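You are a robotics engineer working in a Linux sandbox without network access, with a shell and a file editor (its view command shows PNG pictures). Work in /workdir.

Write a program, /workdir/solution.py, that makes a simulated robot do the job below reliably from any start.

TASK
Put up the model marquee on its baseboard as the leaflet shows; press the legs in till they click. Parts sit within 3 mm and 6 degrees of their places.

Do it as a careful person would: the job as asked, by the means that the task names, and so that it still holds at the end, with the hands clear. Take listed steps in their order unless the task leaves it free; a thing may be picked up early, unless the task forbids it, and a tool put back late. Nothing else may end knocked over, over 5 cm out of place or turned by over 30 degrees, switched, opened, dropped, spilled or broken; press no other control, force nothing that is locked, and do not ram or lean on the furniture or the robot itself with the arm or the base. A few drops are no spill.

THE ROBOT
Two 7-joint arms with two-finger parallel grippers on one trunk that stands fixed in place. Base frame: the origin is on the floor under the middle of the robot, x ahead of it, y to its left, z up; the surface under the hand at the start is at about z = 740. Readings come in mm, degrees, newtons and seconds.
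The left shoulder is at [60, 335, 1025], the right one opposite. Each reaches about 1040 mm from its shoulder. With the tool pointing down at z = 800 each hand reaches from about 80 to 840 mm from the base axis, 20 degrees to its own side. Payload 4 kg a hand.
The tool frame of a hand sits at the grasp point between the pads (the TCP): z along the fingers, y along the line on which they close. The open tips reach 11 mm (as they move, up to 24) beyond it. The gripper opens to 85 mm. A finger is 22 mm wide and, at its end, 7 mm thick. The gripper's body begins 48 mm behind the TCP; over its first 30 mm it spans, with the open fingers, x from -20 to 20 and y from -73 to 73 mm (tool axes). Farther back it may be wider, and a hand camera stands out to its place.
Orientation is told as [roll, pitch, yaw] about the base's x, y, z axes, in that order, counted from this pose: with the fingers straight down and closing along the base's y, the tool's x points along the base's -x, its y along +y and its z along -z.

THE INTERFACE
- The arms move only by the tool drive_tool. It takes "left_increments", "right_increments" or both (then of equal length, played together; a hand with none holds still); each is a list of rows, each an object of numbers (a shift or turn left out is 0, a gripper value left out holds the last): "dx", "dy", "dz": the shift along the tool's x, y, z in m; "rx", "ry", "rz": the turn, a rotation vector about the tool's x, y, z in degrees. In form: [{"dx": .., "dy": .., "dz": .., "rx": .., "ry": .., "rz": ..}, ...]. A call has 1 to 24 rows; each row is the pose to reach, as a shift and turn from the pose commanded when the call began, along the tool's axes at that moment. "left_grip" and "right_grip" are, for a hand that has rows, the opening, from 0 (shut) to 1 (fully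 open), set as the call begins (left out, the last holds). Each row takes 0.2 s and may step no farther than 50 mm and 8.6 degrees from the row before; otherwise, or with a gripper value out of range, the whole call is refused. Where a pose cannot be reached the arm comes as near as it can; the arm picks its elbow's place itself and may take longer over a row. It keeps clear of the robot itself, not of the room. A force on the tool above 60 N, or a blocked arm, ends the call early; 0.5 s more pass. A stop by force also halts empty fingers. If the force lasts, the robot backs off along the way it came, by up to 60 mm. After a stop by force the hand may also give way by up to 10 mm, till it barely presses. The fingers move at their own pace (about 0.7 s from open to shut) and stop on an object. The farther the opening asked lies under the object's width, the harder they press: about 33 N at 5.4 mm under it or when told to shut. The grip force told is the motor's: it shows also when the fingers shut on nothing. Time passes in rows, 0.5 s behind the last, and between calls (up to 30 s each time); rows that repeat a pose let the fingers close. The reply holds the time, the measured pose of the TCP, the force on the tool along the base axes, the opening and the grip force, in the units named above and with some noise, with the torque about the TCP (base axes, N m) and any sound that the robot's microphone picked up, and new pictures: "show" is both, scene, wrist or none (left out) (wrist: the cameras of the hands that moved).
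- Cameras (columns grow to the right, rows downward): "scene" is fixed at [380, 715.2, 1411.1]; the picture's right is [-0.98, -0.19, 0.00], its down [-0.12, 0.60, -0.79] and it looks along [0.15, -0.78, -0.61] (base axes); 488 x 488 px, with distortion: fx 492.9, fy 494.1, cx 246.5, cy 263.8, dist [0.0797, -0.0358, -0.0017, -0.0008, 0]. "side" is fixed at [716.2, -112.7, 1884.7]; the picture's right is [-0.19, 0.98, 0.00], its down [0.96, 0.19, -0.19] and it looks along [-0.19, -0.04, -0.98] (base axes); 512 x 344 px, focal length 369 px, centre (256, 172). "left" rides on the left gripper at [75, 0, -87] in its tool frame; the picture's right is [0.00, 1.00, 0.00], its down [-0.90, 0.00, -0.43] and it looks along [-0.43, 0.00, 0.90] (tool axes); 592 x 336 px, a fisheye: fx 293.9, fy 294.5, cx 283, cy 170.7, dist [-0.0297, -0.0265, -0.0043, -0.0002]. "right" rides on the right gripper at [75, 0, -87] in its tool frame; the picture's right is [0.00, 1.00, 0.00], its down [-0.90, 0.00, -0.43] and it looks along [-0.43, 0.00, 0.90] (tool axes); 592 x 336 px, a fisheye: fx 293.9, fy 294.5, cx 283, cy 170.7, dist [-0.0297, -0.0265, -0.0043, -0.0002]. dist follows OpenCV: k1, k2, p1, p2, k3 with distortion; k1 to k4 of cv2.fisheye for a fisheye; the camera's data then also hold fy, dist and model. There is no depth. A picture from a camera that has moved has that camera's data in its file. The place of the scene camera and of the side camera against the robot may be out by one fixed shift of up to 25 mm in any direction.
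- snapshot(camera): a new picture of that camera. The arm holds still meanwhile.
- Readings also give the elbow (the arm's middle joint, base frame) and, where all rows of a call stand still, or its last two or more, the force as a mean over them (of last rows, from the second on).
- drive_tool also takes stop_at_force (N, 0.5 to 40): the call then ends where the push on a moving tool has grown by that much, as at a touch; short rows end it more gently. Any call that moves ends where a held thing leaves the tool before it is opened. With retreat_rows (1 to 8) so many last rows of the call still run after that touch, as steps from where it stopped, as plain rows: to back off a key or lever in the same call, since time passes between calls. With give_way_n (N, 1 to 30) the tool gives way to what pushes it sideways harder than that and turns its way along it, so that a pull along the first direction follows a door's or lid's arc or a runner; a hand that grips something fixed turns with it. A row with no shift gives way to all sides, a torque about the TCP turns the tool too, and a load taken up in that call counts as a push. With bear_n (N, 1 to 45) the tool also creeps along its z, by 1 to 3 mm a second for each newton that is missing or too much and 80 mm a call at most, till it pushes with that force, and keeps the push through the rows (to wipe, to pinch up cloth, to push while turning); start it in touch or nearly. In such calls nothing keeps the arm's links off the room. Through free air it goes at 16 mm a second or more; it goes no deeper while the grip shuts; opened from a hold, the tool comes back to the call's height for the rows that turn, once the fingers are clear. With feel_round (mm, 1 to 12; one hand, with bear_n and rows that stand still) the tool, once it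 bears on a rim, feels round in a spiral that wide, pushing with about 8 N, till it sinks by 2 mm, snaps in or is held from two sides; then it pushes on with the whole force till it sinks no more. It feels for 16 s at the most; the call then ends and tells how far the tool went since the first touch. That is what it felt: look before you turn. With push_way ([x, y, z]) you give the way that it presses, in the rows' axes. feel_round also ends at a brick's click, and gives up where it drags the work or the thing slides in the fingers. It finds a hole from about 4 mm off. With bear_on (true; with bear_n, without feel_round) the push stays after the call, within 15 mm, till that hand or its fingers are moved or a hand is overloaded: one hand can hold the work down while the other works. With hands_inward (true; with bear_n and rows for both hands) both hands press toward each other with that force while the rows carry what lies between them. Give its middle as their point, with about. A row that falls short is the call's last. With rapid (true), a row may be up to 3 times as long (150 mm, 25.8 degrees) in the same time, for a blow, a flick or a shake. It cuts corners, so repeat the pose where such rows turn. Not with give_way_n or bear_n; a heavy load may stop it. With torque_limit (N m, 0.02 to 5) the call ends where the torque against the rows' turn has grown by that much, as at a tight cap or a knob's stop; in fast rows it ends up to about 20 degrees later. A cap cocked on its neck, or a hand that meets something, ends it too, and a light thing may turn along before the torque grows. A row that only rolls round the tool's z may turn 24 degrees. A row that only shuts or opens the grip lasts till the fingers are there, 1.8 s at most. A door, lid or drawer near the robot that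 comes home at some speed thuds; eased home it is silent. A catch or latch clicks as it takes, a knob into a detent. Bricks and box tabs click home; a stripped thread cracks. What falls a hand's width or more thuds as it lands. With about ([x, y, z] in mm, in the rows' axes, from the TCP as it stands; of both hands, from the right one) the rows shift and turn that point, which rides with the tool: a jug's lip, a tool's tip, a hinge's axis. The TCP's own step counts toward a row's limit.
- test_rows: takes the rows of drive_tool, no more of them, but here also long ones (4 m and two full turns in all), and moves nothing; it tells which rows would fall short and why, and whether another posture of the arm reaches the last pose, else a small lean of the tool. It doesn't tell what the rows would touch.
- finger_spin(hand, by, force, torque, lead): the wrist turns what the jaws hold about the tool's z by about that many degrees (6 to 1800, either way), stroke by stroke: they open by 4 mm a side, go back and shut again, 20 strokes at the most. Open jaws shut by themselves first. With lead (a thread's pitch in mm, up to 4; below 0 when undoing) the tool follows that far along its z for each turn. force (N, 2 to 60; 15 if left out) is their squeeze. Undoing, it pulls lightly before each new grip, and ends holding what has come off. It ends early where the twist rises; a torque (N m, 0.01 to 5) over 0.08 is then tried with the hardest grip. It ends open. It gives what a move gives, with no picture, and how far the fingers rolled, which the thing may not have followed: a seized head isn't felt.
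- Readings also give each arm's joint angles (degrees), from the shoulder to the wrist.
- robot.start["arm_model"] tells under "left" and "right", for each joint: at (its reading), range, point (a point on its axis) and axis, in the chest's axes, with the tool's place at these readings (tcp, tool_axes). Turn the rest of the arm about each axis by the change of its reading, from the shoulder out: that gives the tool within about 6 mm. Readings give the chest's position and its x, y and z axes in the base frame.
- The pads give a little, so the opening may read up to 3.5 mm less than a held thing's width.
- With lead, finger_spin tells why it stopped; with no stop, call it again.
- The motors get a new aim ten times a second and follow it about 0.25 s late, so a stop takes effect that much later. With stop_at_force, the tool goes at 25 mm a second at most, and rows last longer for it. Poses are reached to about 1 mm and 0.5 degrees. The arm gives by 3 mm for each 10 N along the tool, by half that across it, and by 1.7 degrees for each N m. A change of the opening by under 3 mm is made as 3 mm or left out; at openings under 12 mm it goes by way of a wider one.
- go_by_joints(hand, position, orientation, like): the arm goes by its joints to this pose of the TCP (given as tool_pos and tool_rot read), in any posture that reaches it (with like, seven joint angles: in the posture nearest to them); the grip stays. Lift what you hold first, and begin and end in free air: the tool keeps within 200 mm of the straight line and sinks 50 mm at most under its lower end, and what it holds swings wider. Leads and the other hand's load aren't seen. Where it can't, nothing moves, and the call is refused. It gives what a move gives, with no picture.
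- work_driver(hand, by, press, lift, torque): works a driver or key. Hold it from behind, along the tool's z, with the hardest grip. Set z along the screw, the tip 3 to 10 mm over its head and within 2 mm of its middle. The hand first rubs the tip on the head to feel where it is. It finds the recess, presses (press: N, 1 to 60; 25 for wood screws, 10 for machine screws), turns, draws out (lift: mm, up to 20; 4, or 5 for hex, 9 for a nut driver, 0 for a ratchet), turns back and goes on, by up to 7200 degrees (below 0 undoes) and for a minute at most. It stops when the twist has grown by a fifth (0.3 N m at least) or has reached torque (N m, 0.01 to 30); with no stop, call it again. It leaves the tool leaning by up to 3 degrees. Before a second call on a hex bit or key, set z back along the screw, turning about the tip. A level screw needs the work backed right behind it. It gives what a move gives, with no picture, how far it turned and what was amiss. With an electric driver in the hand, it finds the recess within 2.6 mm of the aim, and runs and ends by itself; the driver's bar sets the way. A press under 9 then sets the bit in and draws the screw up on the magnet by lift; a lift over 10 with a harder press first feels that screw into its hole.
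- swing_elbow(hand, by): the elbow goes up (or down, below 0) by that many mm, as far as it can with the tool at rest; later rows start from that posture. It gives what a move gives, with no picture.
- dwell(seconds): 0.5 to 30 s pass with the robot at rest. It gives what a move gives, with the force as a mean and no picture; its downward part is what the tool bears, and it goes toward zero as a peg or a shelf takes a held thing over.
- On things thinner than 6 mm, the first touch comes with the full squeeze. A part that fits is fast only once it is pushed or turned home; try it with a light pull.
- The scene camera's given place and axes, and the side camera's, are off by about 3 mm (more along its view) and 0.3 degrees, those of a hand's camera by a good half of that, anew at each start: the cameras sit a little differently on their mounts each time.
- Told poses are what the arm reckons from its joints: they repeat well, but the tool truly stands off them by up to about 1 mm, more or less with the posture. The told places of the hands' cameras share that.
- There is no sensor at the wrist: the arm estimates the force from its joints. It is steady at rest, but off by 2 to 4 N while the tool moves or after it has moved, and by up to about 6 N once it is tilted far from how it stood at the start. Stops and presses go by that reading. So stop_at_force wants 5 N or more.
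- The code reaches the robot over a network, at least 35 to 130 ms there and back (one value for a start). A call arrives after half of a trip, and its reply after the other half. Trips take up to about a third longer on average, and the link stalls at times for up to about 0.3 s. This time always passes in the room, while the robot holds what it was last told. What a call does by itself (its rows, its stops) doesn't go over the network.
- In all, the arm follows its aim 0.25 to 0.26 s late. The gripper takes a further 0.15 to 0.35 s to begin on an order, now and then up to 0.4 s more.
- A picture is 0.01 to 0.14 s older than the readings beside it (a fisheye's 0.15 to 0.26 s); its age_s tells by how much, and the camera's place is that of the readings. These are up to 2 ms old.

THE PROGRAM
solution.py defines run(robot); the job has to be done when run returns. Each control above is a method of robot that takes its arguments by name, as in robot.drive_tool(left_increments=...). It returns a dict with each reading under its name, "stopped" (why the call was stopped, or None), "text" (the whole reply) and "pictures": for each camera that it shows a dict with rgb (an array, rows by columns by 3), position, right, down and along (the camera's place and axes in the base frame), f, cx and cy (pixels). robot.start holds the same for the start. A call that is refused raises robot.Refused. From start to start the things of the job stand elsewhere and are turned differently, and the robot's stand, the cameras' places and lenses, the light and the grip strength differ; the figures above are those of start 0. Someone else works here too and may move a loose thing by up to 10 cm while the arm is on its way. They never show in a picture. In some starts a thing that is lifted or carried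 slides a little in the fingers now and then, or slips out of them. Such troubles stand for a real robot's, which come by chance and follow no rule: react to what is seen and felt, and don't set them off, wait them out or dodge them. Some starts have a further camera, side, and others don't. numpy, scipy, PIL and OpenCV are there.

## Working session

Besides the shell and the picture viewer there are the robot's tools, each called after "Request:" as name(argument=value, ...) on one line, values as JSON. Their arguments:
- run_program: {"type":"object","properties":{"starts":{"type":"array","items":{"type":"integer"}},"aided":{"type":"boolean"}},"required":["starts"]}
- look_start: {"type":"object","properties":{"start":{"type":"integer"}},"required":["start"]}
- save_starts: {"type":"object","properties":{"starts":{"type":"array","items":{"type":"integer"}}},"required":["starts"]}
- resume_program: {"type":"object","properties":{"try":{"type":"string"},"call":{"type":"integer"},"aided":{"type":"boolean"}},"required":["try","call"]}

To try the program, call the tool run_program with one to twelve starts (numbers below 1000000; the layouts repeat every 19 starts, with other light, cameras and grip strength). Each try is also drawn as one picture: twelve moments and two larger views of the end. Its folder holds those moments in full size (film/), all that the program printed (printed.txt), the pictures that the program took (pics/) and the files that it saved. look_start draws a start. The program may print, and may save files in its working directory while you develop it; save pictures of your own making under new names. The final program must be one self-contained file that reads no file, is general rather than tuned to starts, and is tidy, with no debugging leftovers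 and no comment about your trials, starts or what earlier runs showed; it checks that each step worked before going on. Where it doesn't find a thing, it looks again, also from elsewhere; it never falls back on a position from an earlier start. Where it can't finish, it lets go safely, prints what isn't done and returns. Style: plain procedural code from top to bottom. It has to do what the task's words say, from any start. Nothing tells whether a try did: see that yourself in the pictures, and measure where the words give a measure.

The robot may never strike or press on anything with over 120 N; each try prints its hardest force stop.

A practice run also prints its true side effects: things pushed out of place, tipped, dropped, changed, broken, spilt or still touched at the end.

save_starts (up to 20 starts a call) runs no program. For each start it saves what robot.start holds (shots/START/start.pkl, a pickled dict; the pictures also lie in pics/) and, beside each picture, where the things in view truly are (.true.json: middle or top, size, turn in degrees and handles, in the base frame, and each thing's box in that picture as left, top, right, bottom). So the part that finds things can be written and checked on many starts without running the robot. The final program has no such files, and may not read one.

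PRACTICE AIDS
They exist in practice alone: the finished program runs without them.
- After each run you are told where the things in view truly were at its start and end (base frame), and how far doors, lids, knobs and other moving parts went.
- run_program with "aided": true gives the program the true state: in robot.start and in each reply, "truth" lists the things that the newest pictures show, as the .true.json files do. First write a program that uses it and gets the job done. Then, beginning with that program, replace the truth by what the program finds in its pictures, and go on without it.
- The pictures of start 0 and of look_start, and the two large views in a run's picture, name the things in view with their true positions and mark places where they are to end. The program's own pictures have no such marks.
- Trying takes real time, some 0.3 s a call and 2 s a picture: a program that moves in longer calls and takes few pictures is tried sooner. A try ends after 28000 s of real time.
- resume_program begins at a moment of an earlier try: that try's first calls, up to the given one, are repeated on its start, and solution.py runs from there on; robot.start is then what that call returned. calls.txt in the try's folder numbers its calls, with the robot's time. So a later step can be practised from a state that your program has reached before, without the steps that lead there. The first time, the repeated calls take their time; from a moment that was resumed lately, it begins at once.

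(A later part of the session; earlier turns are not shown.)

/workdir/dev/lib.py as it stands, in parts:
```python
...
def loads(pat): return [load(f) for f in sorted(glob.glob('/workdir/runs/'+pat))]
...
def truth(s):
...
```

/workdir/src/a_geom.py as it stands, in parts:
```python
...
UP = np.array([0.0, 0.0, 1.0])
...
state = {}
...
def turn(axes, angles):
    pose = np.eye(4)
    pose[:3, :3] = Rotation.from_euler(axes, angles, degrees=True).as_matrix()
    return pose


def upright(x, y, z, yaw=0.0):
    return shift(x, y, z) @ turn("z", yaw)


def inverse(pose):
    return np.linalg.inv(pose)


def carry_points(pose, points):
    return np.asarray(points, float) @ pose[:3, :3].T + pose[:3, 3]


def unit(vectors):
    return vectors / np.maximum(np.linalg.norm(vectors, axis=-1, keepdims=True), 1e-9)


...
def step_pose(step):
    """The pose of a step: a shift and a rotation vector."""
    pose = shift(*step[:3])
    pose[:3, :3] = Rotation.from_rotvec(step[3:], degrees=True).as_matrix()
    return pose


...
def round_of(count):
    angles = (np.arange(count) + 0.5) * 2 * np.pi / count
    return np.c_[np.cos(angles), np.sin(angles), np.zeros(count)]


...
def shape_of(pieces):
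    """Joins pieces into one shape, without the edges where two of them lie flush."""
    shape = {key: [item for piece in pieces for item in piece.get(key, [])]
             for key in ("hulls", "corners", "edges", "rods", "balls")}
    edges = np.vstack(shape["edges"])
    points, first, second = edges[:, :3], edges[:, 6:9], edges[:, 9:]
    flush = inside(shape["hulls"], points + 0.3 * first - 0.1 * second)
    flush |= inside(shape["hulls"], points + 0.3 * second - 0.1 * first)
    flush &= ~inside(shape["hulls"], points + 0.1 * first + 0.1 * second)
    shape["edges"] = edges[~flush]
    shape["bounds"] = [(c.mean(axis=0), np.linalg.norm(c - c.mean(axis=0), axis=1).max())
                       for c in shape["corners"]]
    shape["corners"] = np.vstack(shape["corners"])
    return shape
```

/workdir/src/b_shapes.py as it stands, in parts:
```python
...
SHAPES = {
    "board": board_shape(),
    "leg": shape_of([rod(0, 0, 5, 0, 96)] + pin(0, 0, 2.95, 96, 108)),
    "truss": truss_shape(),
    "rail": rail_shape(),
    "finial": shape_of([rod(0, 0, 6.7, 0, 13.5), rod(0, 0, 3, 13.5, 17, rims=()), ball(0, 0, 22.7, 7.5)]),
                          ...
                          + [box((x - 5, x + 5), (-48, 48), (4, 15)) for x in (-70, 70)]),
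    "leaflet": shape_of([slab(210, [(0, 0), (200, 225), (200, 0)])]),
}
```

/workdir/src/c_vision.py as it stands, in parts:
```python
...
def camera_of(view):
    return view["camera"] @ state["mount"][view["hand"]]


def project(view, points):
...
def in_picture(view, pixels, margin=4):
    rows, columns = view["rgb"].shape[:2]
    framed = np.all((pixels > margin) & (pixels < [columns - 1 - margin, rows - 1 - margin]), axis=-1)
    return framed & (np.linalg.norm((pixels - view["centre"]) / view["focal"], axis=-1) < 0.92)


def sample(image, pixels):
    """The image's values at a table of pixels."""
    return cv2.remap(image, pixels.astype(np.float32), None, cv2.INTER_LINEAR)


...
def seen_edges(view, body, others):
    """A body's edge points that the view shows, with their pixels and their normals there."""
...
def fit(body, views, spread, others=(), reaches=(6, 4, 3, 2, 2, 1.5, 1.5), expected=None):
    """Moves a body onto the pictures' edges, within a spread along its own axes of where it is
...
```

```bash
cd /workdir; sed -i 's/slab(210, \[(0, 0), (200, 225), (200, 0)\])/slab(210, [(0, 0), (0, 6), (148, 263), (190, 0)])/' src/b_shapes.py
cat > src/d_find.py <<'E'
# ---------------------------------------------------------------- finding things

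def grid_of(xs, ys, zs):
    return np.array(list(itertools.product(xs, ys, zs)), float)


def ring_of(half_x, half_y, z):
    return np.vstack([grid_of((-half_x, half_x), np.linspace(-half_y, half_y, 5)[1:-1], [z]),
                      grid_of(np.linspace(-half_x, half_x, 5)[1:-1], (-half_y, half_y), [z])])


def on_slopes(xs):
    return np.vstack([grid_of(xs, (-30, 30), [52]), grid_of(xs, (-72, 72), [29])])


CELL = 2.5
MAP_CORNER = np.array([100.0, -900.0])
MAP_SIZE = np.array([440, 720])
COLOURS = {  # hue from and to, saturation from and to, least brightness
    "cloth": (135, 205, 0.2, 1, 0.1), "lawn": (80, 120, 0.3, 1, 0.2), "red": (-25, 16, 0.42, 1, 0.2),
    "tan": (17, 72, 0.24, 1, 0.2), "orange": (17, 35, 0.38, 1, 0.3), "white": (-60, 300, 0, 0.26, 0.62),
}
LOOKS = {  # the colours that show at points on and around each kind of thing
    "board": [("lawn", grid_of(np.linspace(-135, 135, 5), (-91, -40, 40, 91), [18])),
              ("cloth", ring_of(160, 115, 10))],
    "leaflet": [("white", grid_of(np.linspace(-200, 200, 12), [6], [16])),
                ("cloth", grid_of(np.linspace(-200, 200, 12), [-8], [3])),
                ("cloth", grid_of((-222, 222), (0, 5), [3]))],
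    "leg rack": [("tan", grid_of((-68, -25, 25, 68), (-40, 0, 40), [29])), ("cloth", ring_of(88, 60, 18))],
    "truss rack": [("white", np.vstack([grid_of((-x, x), (-55, 0, 55), [z]) for x, z in ((17, 52), (58, 29))])),
                   ("tan", grid_of((-84, 84), (-68, -27, 27, 68), [10])), ("cloth", ring_of(102, 90, 10))],
    "rail rack": [("orange", grid_of((-122, -95, -40, 40, 95, 122), (-33, 0, 33), [25])),
                  ("cloth", ring_of(138, 62, 18))],
    "bay": [("red", on_slopes((-41, -14, 14, 41))), ("white", on_slopes((-27.5, 0, 27.5)))],
    "finial": [("tan", grid_of((-3, 0, 3), (-3, 0, 3), [23])), ("cloth", 18 * round_of(12) + 18 * UP)],
}
CONTENTS = {  # what each rack holds, and where
    "leg rack": ("leg", grid_of((-50, 0, 50), (-25, 25), [6])),
    "truss rack": ("truss", grid_of([0], (-55, 0, 55), [10])),
    "rail rack": ("rail", grid_of([0], (-33, 0, 33), [15])),
}
ON_TABLE = (5, 5, 0.5, 0.1, 0.1, 4)


def thing_at(kind, pose):
    return {"kind": kind, "shape": SHAPES[kind], "pose": pose, "seat": None}


def cells_of(points):
    cells = np.clip(np.round((points[..., :2] - MAP_CORNER) / CELL).astype(int), 0, MAP_SIZE - 1)
    return cells[..., 0], cells[..., 1]


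def map_points(z):
    xs, ys = MAP_CORNER[:, None, None] + CELL * np.indices(MAP_SIZE)
    return np.stack([xs, ys, np.full(MAP_SIZE, z)], axis=-1)


def colour_mask(view, colour):
    """Where a colour shows, once the light is balanced on the table's cloth."""
    if "hsv" not in view:
        hsv = cv2.cvtColor(view["rgb"] / 255, cv2.COLOR_RGB2HSV)
        cloth = (np.abs(hsv[..., 0] - 178) < 38) & (hsv[..., 1] > 0.2) & (hsv[..., 2] > 0.2)
        gains = (88, 140, 128) / np.median(view["rgb"][cloth], axis=0) if cloth.sum() > 500 else np.ones(3)
        view["hsv"] = cv2.cvtColor(view["rgb"] * np.float32(gains / 255), cv2.COLOR_RGB2HSV)
        view["hsv"][..., 0] = (view["hsv"][..., 0] + 60) % 360 - 60
    low_hue, high_hue, low, high, dark = COLOURS[colour]
    return np.float32(np.all((view["hsv"] >= (low_hue, low, dark)) & (view["hsv"] <= (high_hue, high, 9)), axis=2))


def colour_map(views, colour, z):
    """How much of a colour the views show at each cell of the map, at a height."""
    points = map_points(z)
    total, weight = np.zeros(MAP_SIZE, np.float32), np.full(MAP_SIZE, 1e-4, np.float32)
    for view in views:
        pixels = project(view, points)
        free = in_picture(view, pixels) * (1 - sample(cover_of(view, []), pixels))
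        seen = free * unit(camera_of(view)[:3, 3] - points)[..., 2] ** 6
        total += seen * sample(colour_mask(view, colour), pixels)
        weight += seen
    return total / weight


def cover_of(view, bodies):
    """Where in a view the hand and some bodies are."""
    cover = np.zeros(view["rgb"].shape[:2], np.float32)
    camera = camera_of(view)
    for body in [{"pose": view["tool"], "shape": view["gripper"]}] + bodies:
        for corners in body["shape"]["corners"]:
            corners = carry_points(body["pose"], corners)
            if (unit(corners - camera[:3, 3]) @ camera[:3, 2]).min() > 0.1:
                corners = np.vstack([corners, ((corners[:8, None] + corners[:8]) / 2).reshape(-1, 3)])
                cv2.fillConvexPoly(cover, cv2.convexHull(project(view, corners).round().astype(np.int32)), 1)
    return cv2.dilate(cover, np.ones((5, 5)))


def likely_poses(kind, views, count):
    """The poses on the table at which the views' colours are most like a kind of thing."""
    maps = {(colour, z): np.pad(colour_map(views, colour, state["table"] + z), 100)
            for colour, points in LOOKS[kind] for z in set(points[:, 2])}
    best, best_yaw = np.zeros(MAP_SIZE), np.zeros(MAP_SIZE)
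    for yaw in range(-180, 0, 180 if kind == "finial" else 4):
        score = 1
        for colour, points in LOOKS[kind]:
            cells = 100 + np.round(carry_points(turn("z", yaw), points)[:, :2] / CELL).astype(int)
            score = score * sum(maps[colour, z][i:i + MAP_SIZE[0], j:j + MAP_SIZE[1]]
                                for (i, j), z in zip(cells, points[:, 2])) / len(points)
        best_yaw[score > best] = yaw
        best = np.maximum(best, score)
    best **= 1 / len(LOOKS[kind])
    places, found = map_points(state["table"]), []
    while len(found) < count and best.max() > 0.55:
        cell = np.unravel_index(best.argmax(), best.shape)
        found.append((best[cell], upright(*places[cell], best_yaw[cell])))
        best[np.linalg.norm(places - places[cell], axis=2) < (14 if kind == "finial" else 80)] = 0
    return found


def line_up(body, views, steps, others=(), blur=1.0):
    """Moves a body by that one of some steps which lays its edges best along the pictures' edges."""
    poses = body["pose"] @ np.array([step_pose(step) for step in steps])
    scores = np.zeros(len(poses))
    for view in views:
        points, _, normals = seen_edges(view, body, others)
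        points, normals = points[::len(points) // 250 + 1], normals[::len(points) // 250 + 1]
        if len(points):
            du, dv = view["slopes"]
            uu, vv, uv = (du * du).sum(axis=2), (dv * dv).sum(axis=2), (du * dv).sum(axis=2)
            field = cv2.GaussianBlur(np.dstack([uu - vv, 2 * uv]) / (uu + vv + 0.07 ** 2)[..., None], (0, 0), blur)
            local = carry_points(inverse(body["pose"]), points)
            pixels = project(view, local @ poses[:, :3, :3].transpose(0, 2, 1) + poses[:, None, :3, 3])
            wanted = np.c_[normals[:, 0] ** 2 - normals[:, 1] ** 2, 2 * normals[:, 0] * normals[:, 1]]
            scores += (sample(field, pixels) * wanted).sum(axis=(1, 2))
    if scores.max() > 0:
        body["pose"] = poses[scores.argmax()]


def level_steps(reach, stride, yaws=(0,)):
    shifts = np.arange(-reach, reach + 0.1, stride)
    return np.array(list(itertools.product(shifts, shifts, [0], [0], [0], yaws)))


def find(kind, views, count, known):
    """Up to so many things of a kind that the views show, other than those that are known."""
    found = []
    for likeness, pose in likely_poses(kind, views, count + 4):
        thing = thing_at(kind, pose)
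        eyes = [np.linalg.norm((camera_of(view) - pose)[:3, 3]) for view in views]
        near = [views[k] for k in np.argsort(eyes) if in_picture(views[k], project(views[k], pose[:3, 3]))][:2]
        line_up(thing, near, level_steps(6, 1.5, np.arange(-3, 3.1, 1)), known)
        share = fit(thing, near, ON_TABLE, known, reaches=(3, 3, 2, 2))
        middle = thing["pose"][:3, 3]
        if all(np.linalg.norm((other["pose"][:3, 3] - middle)[:2]) > 12 for other in known):
            found.append((likeness * share, thing))
            thing["dbg"] = (likeness, share)
    return [thing for merit, thing in sorted(found, key=lambda pair: -pair[0]) if merit > 0.0][:count]


E
python3 - <<'E'
s=open('/workdir/src/a_geom.py').read()
s=s.replace('''    shape["corners"] = np.vstack(shape["corners"])\n''','')
open('/workdir/src/a_geom.py','w').write(s)
E
cd dev; cat > f3.py <<'E'
from lib import *
state['table']=740
for d in sorted(glob.glob('../runs/004_*'))[int(sys.argv[1])::2]:
    s=int(d.split('start')[1]); T=truth(s); V=loads(f'004_start{s}/s*.pkl'); t0=time.time(); out=[]
    for k,n in (('board',1),('leaflet',1),('leg rack',1),('truss rack',1),('rail rack',1),('bay',2),('finial',3)):
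        F=find(k,V,n+1,[]); o=k+':'
        for f in F:
            e=min([np.linalg.norm((f['pose']-p)[:2,3]) for p in T.get(k,[f['pose']])])
            o+=f" {e:.0f}({f['dbg'][0]*100:.0f},{f['dbg'][1]*100:.0f})"
        out.append(o)
    print(s,round(time.time()-t0),' '.join(out))
E
export OMP_NUM_THREADS=1 OPENBLAS_NUM_THREADS=1; python3 f3.py 0 & python3 f3.py 1; wait
```

```text
0 9 board: 4(94,43) 140(60,11) leaflet: 0(100,47) 0(93,21) leg rack: 1(94,47) 196(81,15) truss rack: 2(92,41) 472(61,39) rail rack: 5(99,21) 76(70,9) bay: 3(98,65) 2(93,62) 113(60,12) finial: 4(99,34) 5(100,31) 101(90,34) 147(86,30)
10 10 board: 2(96,64) 75(63,4) leaflet: 0(100,46) 0(94,21) leg rack: 2(98,62) 191(77,25) truss rack: 1(99,64) 252(59,7) rail rack: 4(93,25) 74(60,8) bay: 1(100,65) 0(100,64) finial: 2(99,49) 2(99,46) 1(100,43) 55(90,42)
13 10 board: 1(99,74) 84(63,14) leaflet: 0(100,52) 0(93,26) leg rack: 3(88,54) 254(73,25) truss rack: 2(90,43) 272(57,13) rail rack: 4(91,21) 81(59,10) bay: 1(100,73) 1(100,70) 113(62,11) finial: 1(100,54) 1(100,39) 283(91,40) 48(91,37)
18 12 board: 3(98,48) 91(59,11) leaflet: 0(100,43) 0(94,24) leg rack: 2(99,68) 163(83,27) truss rack: 1(99,67) 306(63,9) rail rack: 5(99,21) 83(62,13) bay: 2(98,45) 2(99,38) finial: 222(91,42) 2(99,38) 3(100,37) 2(100,37)
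4 10 board: 2(97,64) 84(63,13) leaflet: 0(100,44) 0(93,18) leg rack: 1(94,61) 172(74,26) truss rack: 2(93,53) 336(60,10) rail rack: 4(99,16) 79(70,15) bay: 1(100,70) 1(100,56) 85(71,12) finial: 2(100,62) 2(100,51) 2(99,40) 34(91,36)
6 12 board: 2(97,74) 134(63,16) leaflet: 0(100,53) 0(94,18) leg rack: 3(99,62) 226(74,28) truss rack: 3(94,38) 83(62,8) rail rack: 7(96,26) 78(64,10) bay: 2(98,75) 2(98,71) 119(61,7) finial: 3(100,50) 2(100,47) 2(100,42) 314(91,45)
1 10 board: 2(99,44) 76(63,14) leaflet: 0(100,39) 0(91,23) leg rack: 2(95,56) 189(75,18) truss rack: 2(94,41) 471(59,19) rail rack: 2(99,23) 74(70,10) bay: 5(100,65) 5(100,64) finial: 4(100,38) 6(100,35) 5(100,28) 334(90,28)
11 10 board: 2(98,64) 91(62,5) leaflet: 0(100,49) 0(93,19) leg rack: 1(95,35) 282(75,21) truss rack: 3(97,58) 803(59,22) rail rack: 3(98,21) 76(58,9) bay: 1(100,66) 1(100,55) finial: 0(100,39) 1(100,39) 2(98,34) 84(91,32)
16 10 board: 2(98,45) 129(57,12) leaflet: 0(100,39) 0(80,26) leg rack: 3(99,65) 191(81,27) truss rack: 2(99,46) 439(64,3) rail rack: 5(98,24) 217(71,9) bay: 4(97,71) 4(100,66) 90(58,14) finial: 4(100,49) 1(99,33) 290(91,32) 291(91,31)
3 11 board: 2(97,42) 143(67,12) leaflet: 0(86,26) 0(79,24) leg rack: 4(98,59) 238(78,30) truss rack: 5(93,58) 67(56,20) rail rack: 4(97,17) 74(66,8) bay: 2(100,60) 2(100,60) finial: 2(99,43) 1(99,39) 2(100,36) 95(90,28)
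5 13 board: 3(97,60) 140(67,17) leaflet: 0(100,44) 0(91,24) leg rack: 2(100,71) 274(78,22) truss rack: 3(95,52) 244(63,12) rail rack: 7(82,17) 84(60,5) bay: 1(100,72) 1(98,66) finial: 1(99,54) 1(100,41) 2(100,39) 462(91,32)
8 12 board: 2(98,56) 123(57,11) leaflet: 0(100,53) 0(94,23) leg rack: 3(98,69) 153(78,25) truss rack: 2(99,54) 449(59,16) rail rack: 6(95,28) 76(60,7) bay: 1(98,66) 1(100,62) finial: 3(99,51) 1(100,49) 2(99,46) 332(91,45)
```

```bash
cd /workdir; ls -la . src dev runs | head -100; cat src/a_geom.py src/b_shapes.py
```

```text
.:
total 64
drwxr-xr-x  9 agent agent  4096 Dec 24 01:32 .
drwxr-xr-x 22 root  root   4096 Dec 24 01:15 ..
drwxr-xr-x  2 agent agent  4096 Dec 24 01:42 dev
drwxr-xr-x  2 agent agent  4096 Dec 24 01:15 pics
drwxr-xr-x 16 agent agent  4096 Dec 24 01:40 runs
drwxr-xr-x 21 agent agent  4096 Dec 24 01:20 shots
-rw-r--r--  1 agent agent 25019 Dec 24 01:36 solution.py
drwxr-xr-x  2 agent agent  4096 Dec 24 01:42 src
drwxr-xr-x  3 agent agent  4096 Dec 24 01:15 start0
drwxr-xr-x  2 agent agent  4096 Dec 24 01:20 tmp

dev:
total 100
drwxr-xr-x 2 agent agent  4096 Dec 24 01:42 .
drwxr-xr-x 9 agent agent  4096 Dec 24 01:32 ..
-rw-r--r-- 1 agent agent   848 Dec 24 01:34 arm1.py
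-rw-r--r-- 1 agent agent  2499 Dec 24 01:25 base.py
-rw-r--r-- 1 agent agent    86 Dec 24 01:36 build.sh
-rw-r--r-- 1 agent agent  1154 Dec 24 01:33 cal1.py
-rw-r--r-- 1 agent agent  1139 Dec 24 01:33 cal2.py
-rw-r--r-- 1 agent agent   882 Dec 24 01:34 cal3.py
-rw-r--r-- 1 agent agent  3035 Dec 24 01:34 cal4.py
-rw-r--r-- 1 agent agent 12930 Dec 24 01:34 cams.pkl
-rw-r--r-- 1 agent agent  1566 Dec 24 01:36 dbg.py
-rw-r--r-- 1 agent agent   857 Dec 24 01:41 f1.py
-rw-r--r-- 1 agent agent  2112 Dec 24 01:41 f2.py
-rw-r--r-- 1 agent agent   604 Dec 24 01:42 f3.py
-rw-r--r-- 1 agent agent   291 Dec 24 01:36 g1.py
-rw-r--r-- 1 agent agent  5320 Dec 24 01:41 lib.py
-rw-r--r-- 1 agent agent   608 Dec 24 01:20 list.py
-rw-r--r-- 1 agent agent   682 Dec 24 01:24 mnt.py
-rw-r--r-- 1 agent agent   774 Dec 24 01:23 mont.py
-rw-r--r-- 1 agent agent   457 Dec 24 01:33 mount5.pkl
-rw-r--r-- 1 agent agent   800 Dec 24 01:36 t_survey.py

runs:
total 64
drwxr-xr-x 16 agent agent 4096 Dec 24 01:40 .
drwxr-xr-x  9 agent agent 4096 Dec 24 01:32 ..
drwxr-xr-x  4 agent agent 4096 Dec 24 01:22 002_start7
drwxr-xr-x  4 agent agent 4096 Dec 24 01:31 003_start5
drwxr-xr-x  4 agent agent 4096 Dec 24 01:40 004_start0
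drwxr-xr-x  4 agent agent 4096 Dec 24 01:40 004_start1
drwxr-xr-x  4 agent agent 4096 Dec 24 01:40 004_start10
drwxr-xr-x  4 agent agent 4096 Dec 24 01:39 004_start11
drwxr-xr-x  4 agent agent 4096 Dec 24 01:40 004_start13
drwxr-xr-x  4 agent agent 4096 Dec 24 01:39 004_start16
drwxr-xr-x  4 agent agent 4096 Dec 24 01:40 004_start18
drwxr-xr-x  4 agent agent 4096 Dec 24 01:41 004_start3
drwxr-xr-x  4 agent agent 4096 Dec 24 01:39 004_start4
drwxr-xr-x  4 agent agent 4096 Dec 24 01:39 004_start5
drwxr-xr-x  4 agent agent 4096 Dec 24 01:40 004_start6
drwxr-xr-x  4 agent agent 4096 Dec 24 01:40 004_start8

src:
total 44
drwxr-xr-x 2 agent agent 4096 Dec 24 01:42 .
drwxr-xr-x 9 agent agent 4096 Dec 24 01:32 ..
-rw-r--r-- 1 agent agent 5195 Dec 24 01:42 a_geom.py
-rw-r--r-- 1 agent agent 3636 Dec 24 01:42 b_shapes.py
-rw-r--r-- 1 agent agent 7795 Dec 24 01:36 c_vision.py
-rw-r--r-- 1 agent agent 8096 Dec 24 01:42 d_find.py
-rw-r--r-- 1 agent agent 5984 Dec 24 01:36 e_motion.py
"""Puts up the model marquee: legs, trusses, rails, finials and roof bays, in the leaflet's order.

Lengths are in mm and angles in degrees. A pose is a 4 x 4 matrix in the base frame.
"""
import functools
import itertools

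import cv2
import numpy as np
from scipy.spatial import ConvexHull
from scipy.spatial.transform import Rotation

HANDS = ("left", "right")
SIDE = {"left": 1, "right": -1}
OTHER = {"left": "right", "right": "left"}
UP = np.array([0.0, 0.0, 1.0])
FINGERS_DOWN = np.diag([-1.0, 1.0, -1.0, 1.0])
TABLE_Z = 740.0
FULL_OPENING = 85.0
UPPER_ARM, FOREARM, WRIST_TO_TCP = 420.8, 314.4, 309.5
ELBOW_OUT = np.radians(25)

state = {}


# ---------------------------------------------------------------- poses

def shift(x=0.0, y=0.0, z=0.0):
    pose = np.eye(4)
    pose[:3, 3] = x, y, z
    return pose


def turn(axes, angles):
    pose = np.eye(4)
    pose[:3, :3] = Rotation.from_euler(axes, angles, degrees=True).as_matrix()
    return pose


def upright(x, y, z, yaw=0.0):
    return shift(x, y, z) @ turn("z", yaw)


def inverse(pose):
    return np.linalg.inv(pose)


def carry_points(pose, points):
    return np.asarray(points, float) @ pose[:3, :3].T + pose[:3, 3]


def unit(vectors):
    return vectors / np.maximum(np.linalg.norm(vectors, axis=-1, keepdims=True), 1e-9)


def yaw_of(pose):
    return np.degrees(np.arctan2(pose[1, 0], pose[0, 0]))


def tilt_of(pose):
    return np.degrees(np.arccos(np.clip(pose[2, 2], -1, 1)))


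def step_pose(step):
    """The pose of a step: a shift and a rotation vector."""
    pose = shift(*step[:3])
    pose[:3, :3] = Rotation.from_rotvec(step[3:], degrees=True).as_matrix()
    return pose


def step_between(start, end):
    """The step from one pose to another, along the axes of the first."""
    change = inverse(start) @ end
    return np.r_[change[:3, 3], Rotation.from_matrix(change[:3, :3]).as_rotvec(degrees=True)]


def gap_between(start, end):
    step = step_between(start, end)
    return np.linalg.norm(step[:3]), np.linalg.norm(step[3:])


# ---------------------------------------------------------------- shapes

def segment(start, end, first, second):
    """Edge samples: rows of a point, its tangent and the normals of the two faces that meet."""
    start, end = np.asarray(start, float), np.asarray(end, float)
    count = int(np.clip(np.linalg.norm(end - start) / 2.5, 2, 50))
    points = start + np.outer((np.arange(count) + 0.5) / count, end - start)
    return np.c_[points, np.tile(np.r_[unit(end - start), first, second], (count, 1))]


def round_of(count):
    angles = (np.arange(count) + 0.5) * 2 * np.pi / count
    return np.c_[np.cos(angles), np.sin(angles), np.zeros(count)]


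def circle(centre, radius, face, wall):
    out = round_of(int(12 + 2 * radius))
    faces = np.tile(face * UP, (len(out), 1))
    return np.c_[centre + radius * out, np.cross(UP, out), faces, out if wall else faces]


def planes_of(corners):
    return np.unique(ConvexHull(corners).equations.round(5), axis=0)


def solid(corners):
    corners = np.array(corners, float)
    planes = planes_of(corners)
    touching = np.abs(corners @ planes[:, :3].T + planes[:, 3]) < 0.01
    edges = []
    for a, b in itertools.combinations(range(len(planes)), 2):
        ends = corners[touching[:, a] & touching[:, b]]
        if len(ends) == 2:
            edges.append(segment(*ends, planes[a, :3], planes[b, :3]))
    return {"hulls": [planes], "corners": [corners], "edges": edges}


def box(xs, ys, zs):
    return solid(list(itertools.product(xs, ys, zs)))


def rod(x, y, radius, low, high, rims=(-1, 1)):
    corners = np.vstack([[x, y, z] + radius * round_of(12) for z in (low, high)])
    edges = [circle([x, y, high if face > 0 else low], radius, face, True) for face in rims]
    return {"hulls": [planes_of(corners)], "corners": [corners], "edges": edges,
            "rods": [(x, y, radius, low, high)]}


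def ball(x, y, z, radius):
    corners = np.vstack([[x, y, z + radius * np.sin(a)] + radius * np.cos(a) * round_of(8)
                         for a in np.radians([-80, -40, 0, 40, 80])])
    return {"hulls": [planes_of(corners)], "corners": [corners], "balls": [(x, y, z, radius)]}


def hole(x, y, z, radius, face=1):
    return {"edges": [circle([x, y, z], radius, face, False)]}


def inside(hulls, points, margin=0.0):
    return np.any([(points @ h[:, :3].T + h[:, 3]).max(axis=1) < margin for h in hulls], axis=0)


def shape_of(pieces):
    """Joins pieces into one shape, without the edges where two of them lie flush."""
    shape = {key: [item for piece in pieces for item in piece.get(key, [])]
             for key in ("hulls", "corners", "edges", "rods", "balls")}
    edges = np.vstack(shape["edges"])
    points, first, second = edges[:, :3], edges[:, 6:9], edges[:, 9:]
    flush = inside(shape["hulls"], points + 0.3 * first - 0.1 * second)
    flush |= inside(shape["hulls"], points + 0.3 * second - 0.1 * first)
    flush &= ~inside(shape["hulls"], points + 0.1 * first + 0.1 * second)
    shape["edges"] = edges[~flush]
    shape["bounds"] = [(c.mean(axis=0), np.linalg.norm(c - c.mean(axis=0), axis=1).max())
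                       for c in shape["corners"]]
    return shape


def pin(x, y, radius, low, high):
    return [rod(x, y, radius, low, high - radius, rims=(-1,)), ball(x, y, high - 0.8 * radius, 0.8 * radius)]


def slab(half_width, section):
    """A solid that reaches as far to both sides along x, with a convex section in y and z."""
    return solid([(x, y, z) for x in (-half_width, half_width) for y, z in section])


@functools.lru_cache(maxsize=None)
def gripper_shape(opening):
    """The hand in its tool frame, a little larger than it is."""
    half = opening / 2
    tip = np.sqrt(57.15 ** 2 - (half - 5) ** 2) - 32.5
    pieces = [box((-32, 32), (-40, 40), (-100, -63)), rod(0, 0, 47, -310, -85),
              box((-60, -30), (-18, 18), (-145, -90)), box((30, 90), (-50, 50), (-200, -150))]
    for side in (-1, 1):
        pad = [(half - 0.3, tip), (half + 8.5, tip), (half + 8.5, tip - 40), (half - 0.3, tip - 40)]
        back = [(half + 2, tip - 10), (half + 15, tip - 16), (half + 17, tip - 48), (half + 2, tip - 48)]
        inner = [(half + 1, tip - 46), (half + 16, tip - 46), (22, -80), (5, -74)]
        outer = [(half + 12, tip - 45), (half + 33, tip - 45), (max(69, half + 33), -68), (69, -95), (20, -85)]
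        for width, section in ((11, pad), (10, back), (20, inner), (14.5, outer)):
            pieces.append(slab(width, [(side * y, z) for y, z in section]))
    return shape_of(pieces)


def board_shape():
    lawn = [(-143, -98, 18.6), (143, -98, 18.6), (143, 98, 18.6), (-143, 98, 18.6)]
    pieces = [box((-149.3, 149.3), (-104.3, 104.3), (0, 18.6)),
              {"edges": [segment(lawn[k - 1], lawn[k], UP, UP) for k in range(4)]}]
    for x, y in itertools.product(FRAME_XS, EAVE_YS):
        pieces += [rod(x, y, 9.75, 18.6, 34), hole(x, y, 33.9, 5.2)]
    return shape_of(pieces)


def truss_shape():
    pieces = [box((-5.8, 5.8), (-6, 6), (21, 62)), box((-70, 70), (-6, 6), (15, 22))] + pin(0, 0, 2.25, 62, 84)
    for side in (-1, 1):
        rafter = [(67.8, 24.2), (5.5, 58.2), (1.6, 51), (63.9, 17)]
        pieces += [solid([(side * x, y, z) for x, z in rafter for y in (-6, 6)]), rod(side * 75, 0, 7.2, 0, 22)]
        pieces += pin(side * 75, 0, 2.25, 22, 34)
    return shape_of(pieces)


def rail_shape():
    holes = [hole(x, 0, 5 + 5 * face, 2.9, face) for x in FRAME_XS for face in (-1, 1)]
    return shape_of([box((-127, 127), (-6.5, 6.5), (0, 10))] + holes)


def bay_shape():
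    pieces = [box((-23.5, 23.5), (-7, 7), (63, 80)), box((-48.2, 48.2), (-7.7, 7.7), (61, 63.5))]
    for side in (-1, 1):
        slope = unit(np.array([0, side * 42.5, 79.7]))
        stripes = [segment((x, side * 7.7, 63.5), (x, side * 87.4, 21), slope, slope)
                   for x in 13.75 * np.arange(-2.5, 3)]
        pieces += [slab(48.2, [(side * 7.7, 63.5), (side * 87.4, 21), (side * 87.4, 18.5), (side * 7.7, 61)]),
                   box((-48.2, 48.2), (side * 85, side * 87.4), (3, 21)), {"edges": stripes}]
    return shape_of(pieces)


FRAME_XS = (-115, 0, 115)
EAVE_YS = (-75, 75)
SHAPES = {
    "board": board_shape(),
    "leg": shape_of([rod(0, 0, 5, 0, 96)] + pin(0, 0, 2.95, 96, 108)),
    "truss": truss_shape(),
    "rail": rail_shape(),
    "finial": shape_of([rod(0, 0, 6.7, 0, 13.5), rod(0, 0, 3, 13.5, 17, rims=()), ball(0, 0, 22.7, 7.5)]),
    "bay": bay_shape(),
    "leg rack": shape_of([box((-75, 75), (-47, 47), (0, 29.5))]),
    "truss rack": shape_of([box((-90, 90), (-75, 75), (0, 10))]),
    "rail rack": shape_of([box((-85, 85), (-50, 50), (0, 4))]
                          + [box((x - 5, x + 5), (-48, 48), (4, 15)) for x in (-70, 70)]),
    "leaflet": shape_of([slab(210, [(0, 0), (0, 6), (148, 263), (190, 0)])]),
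}
```

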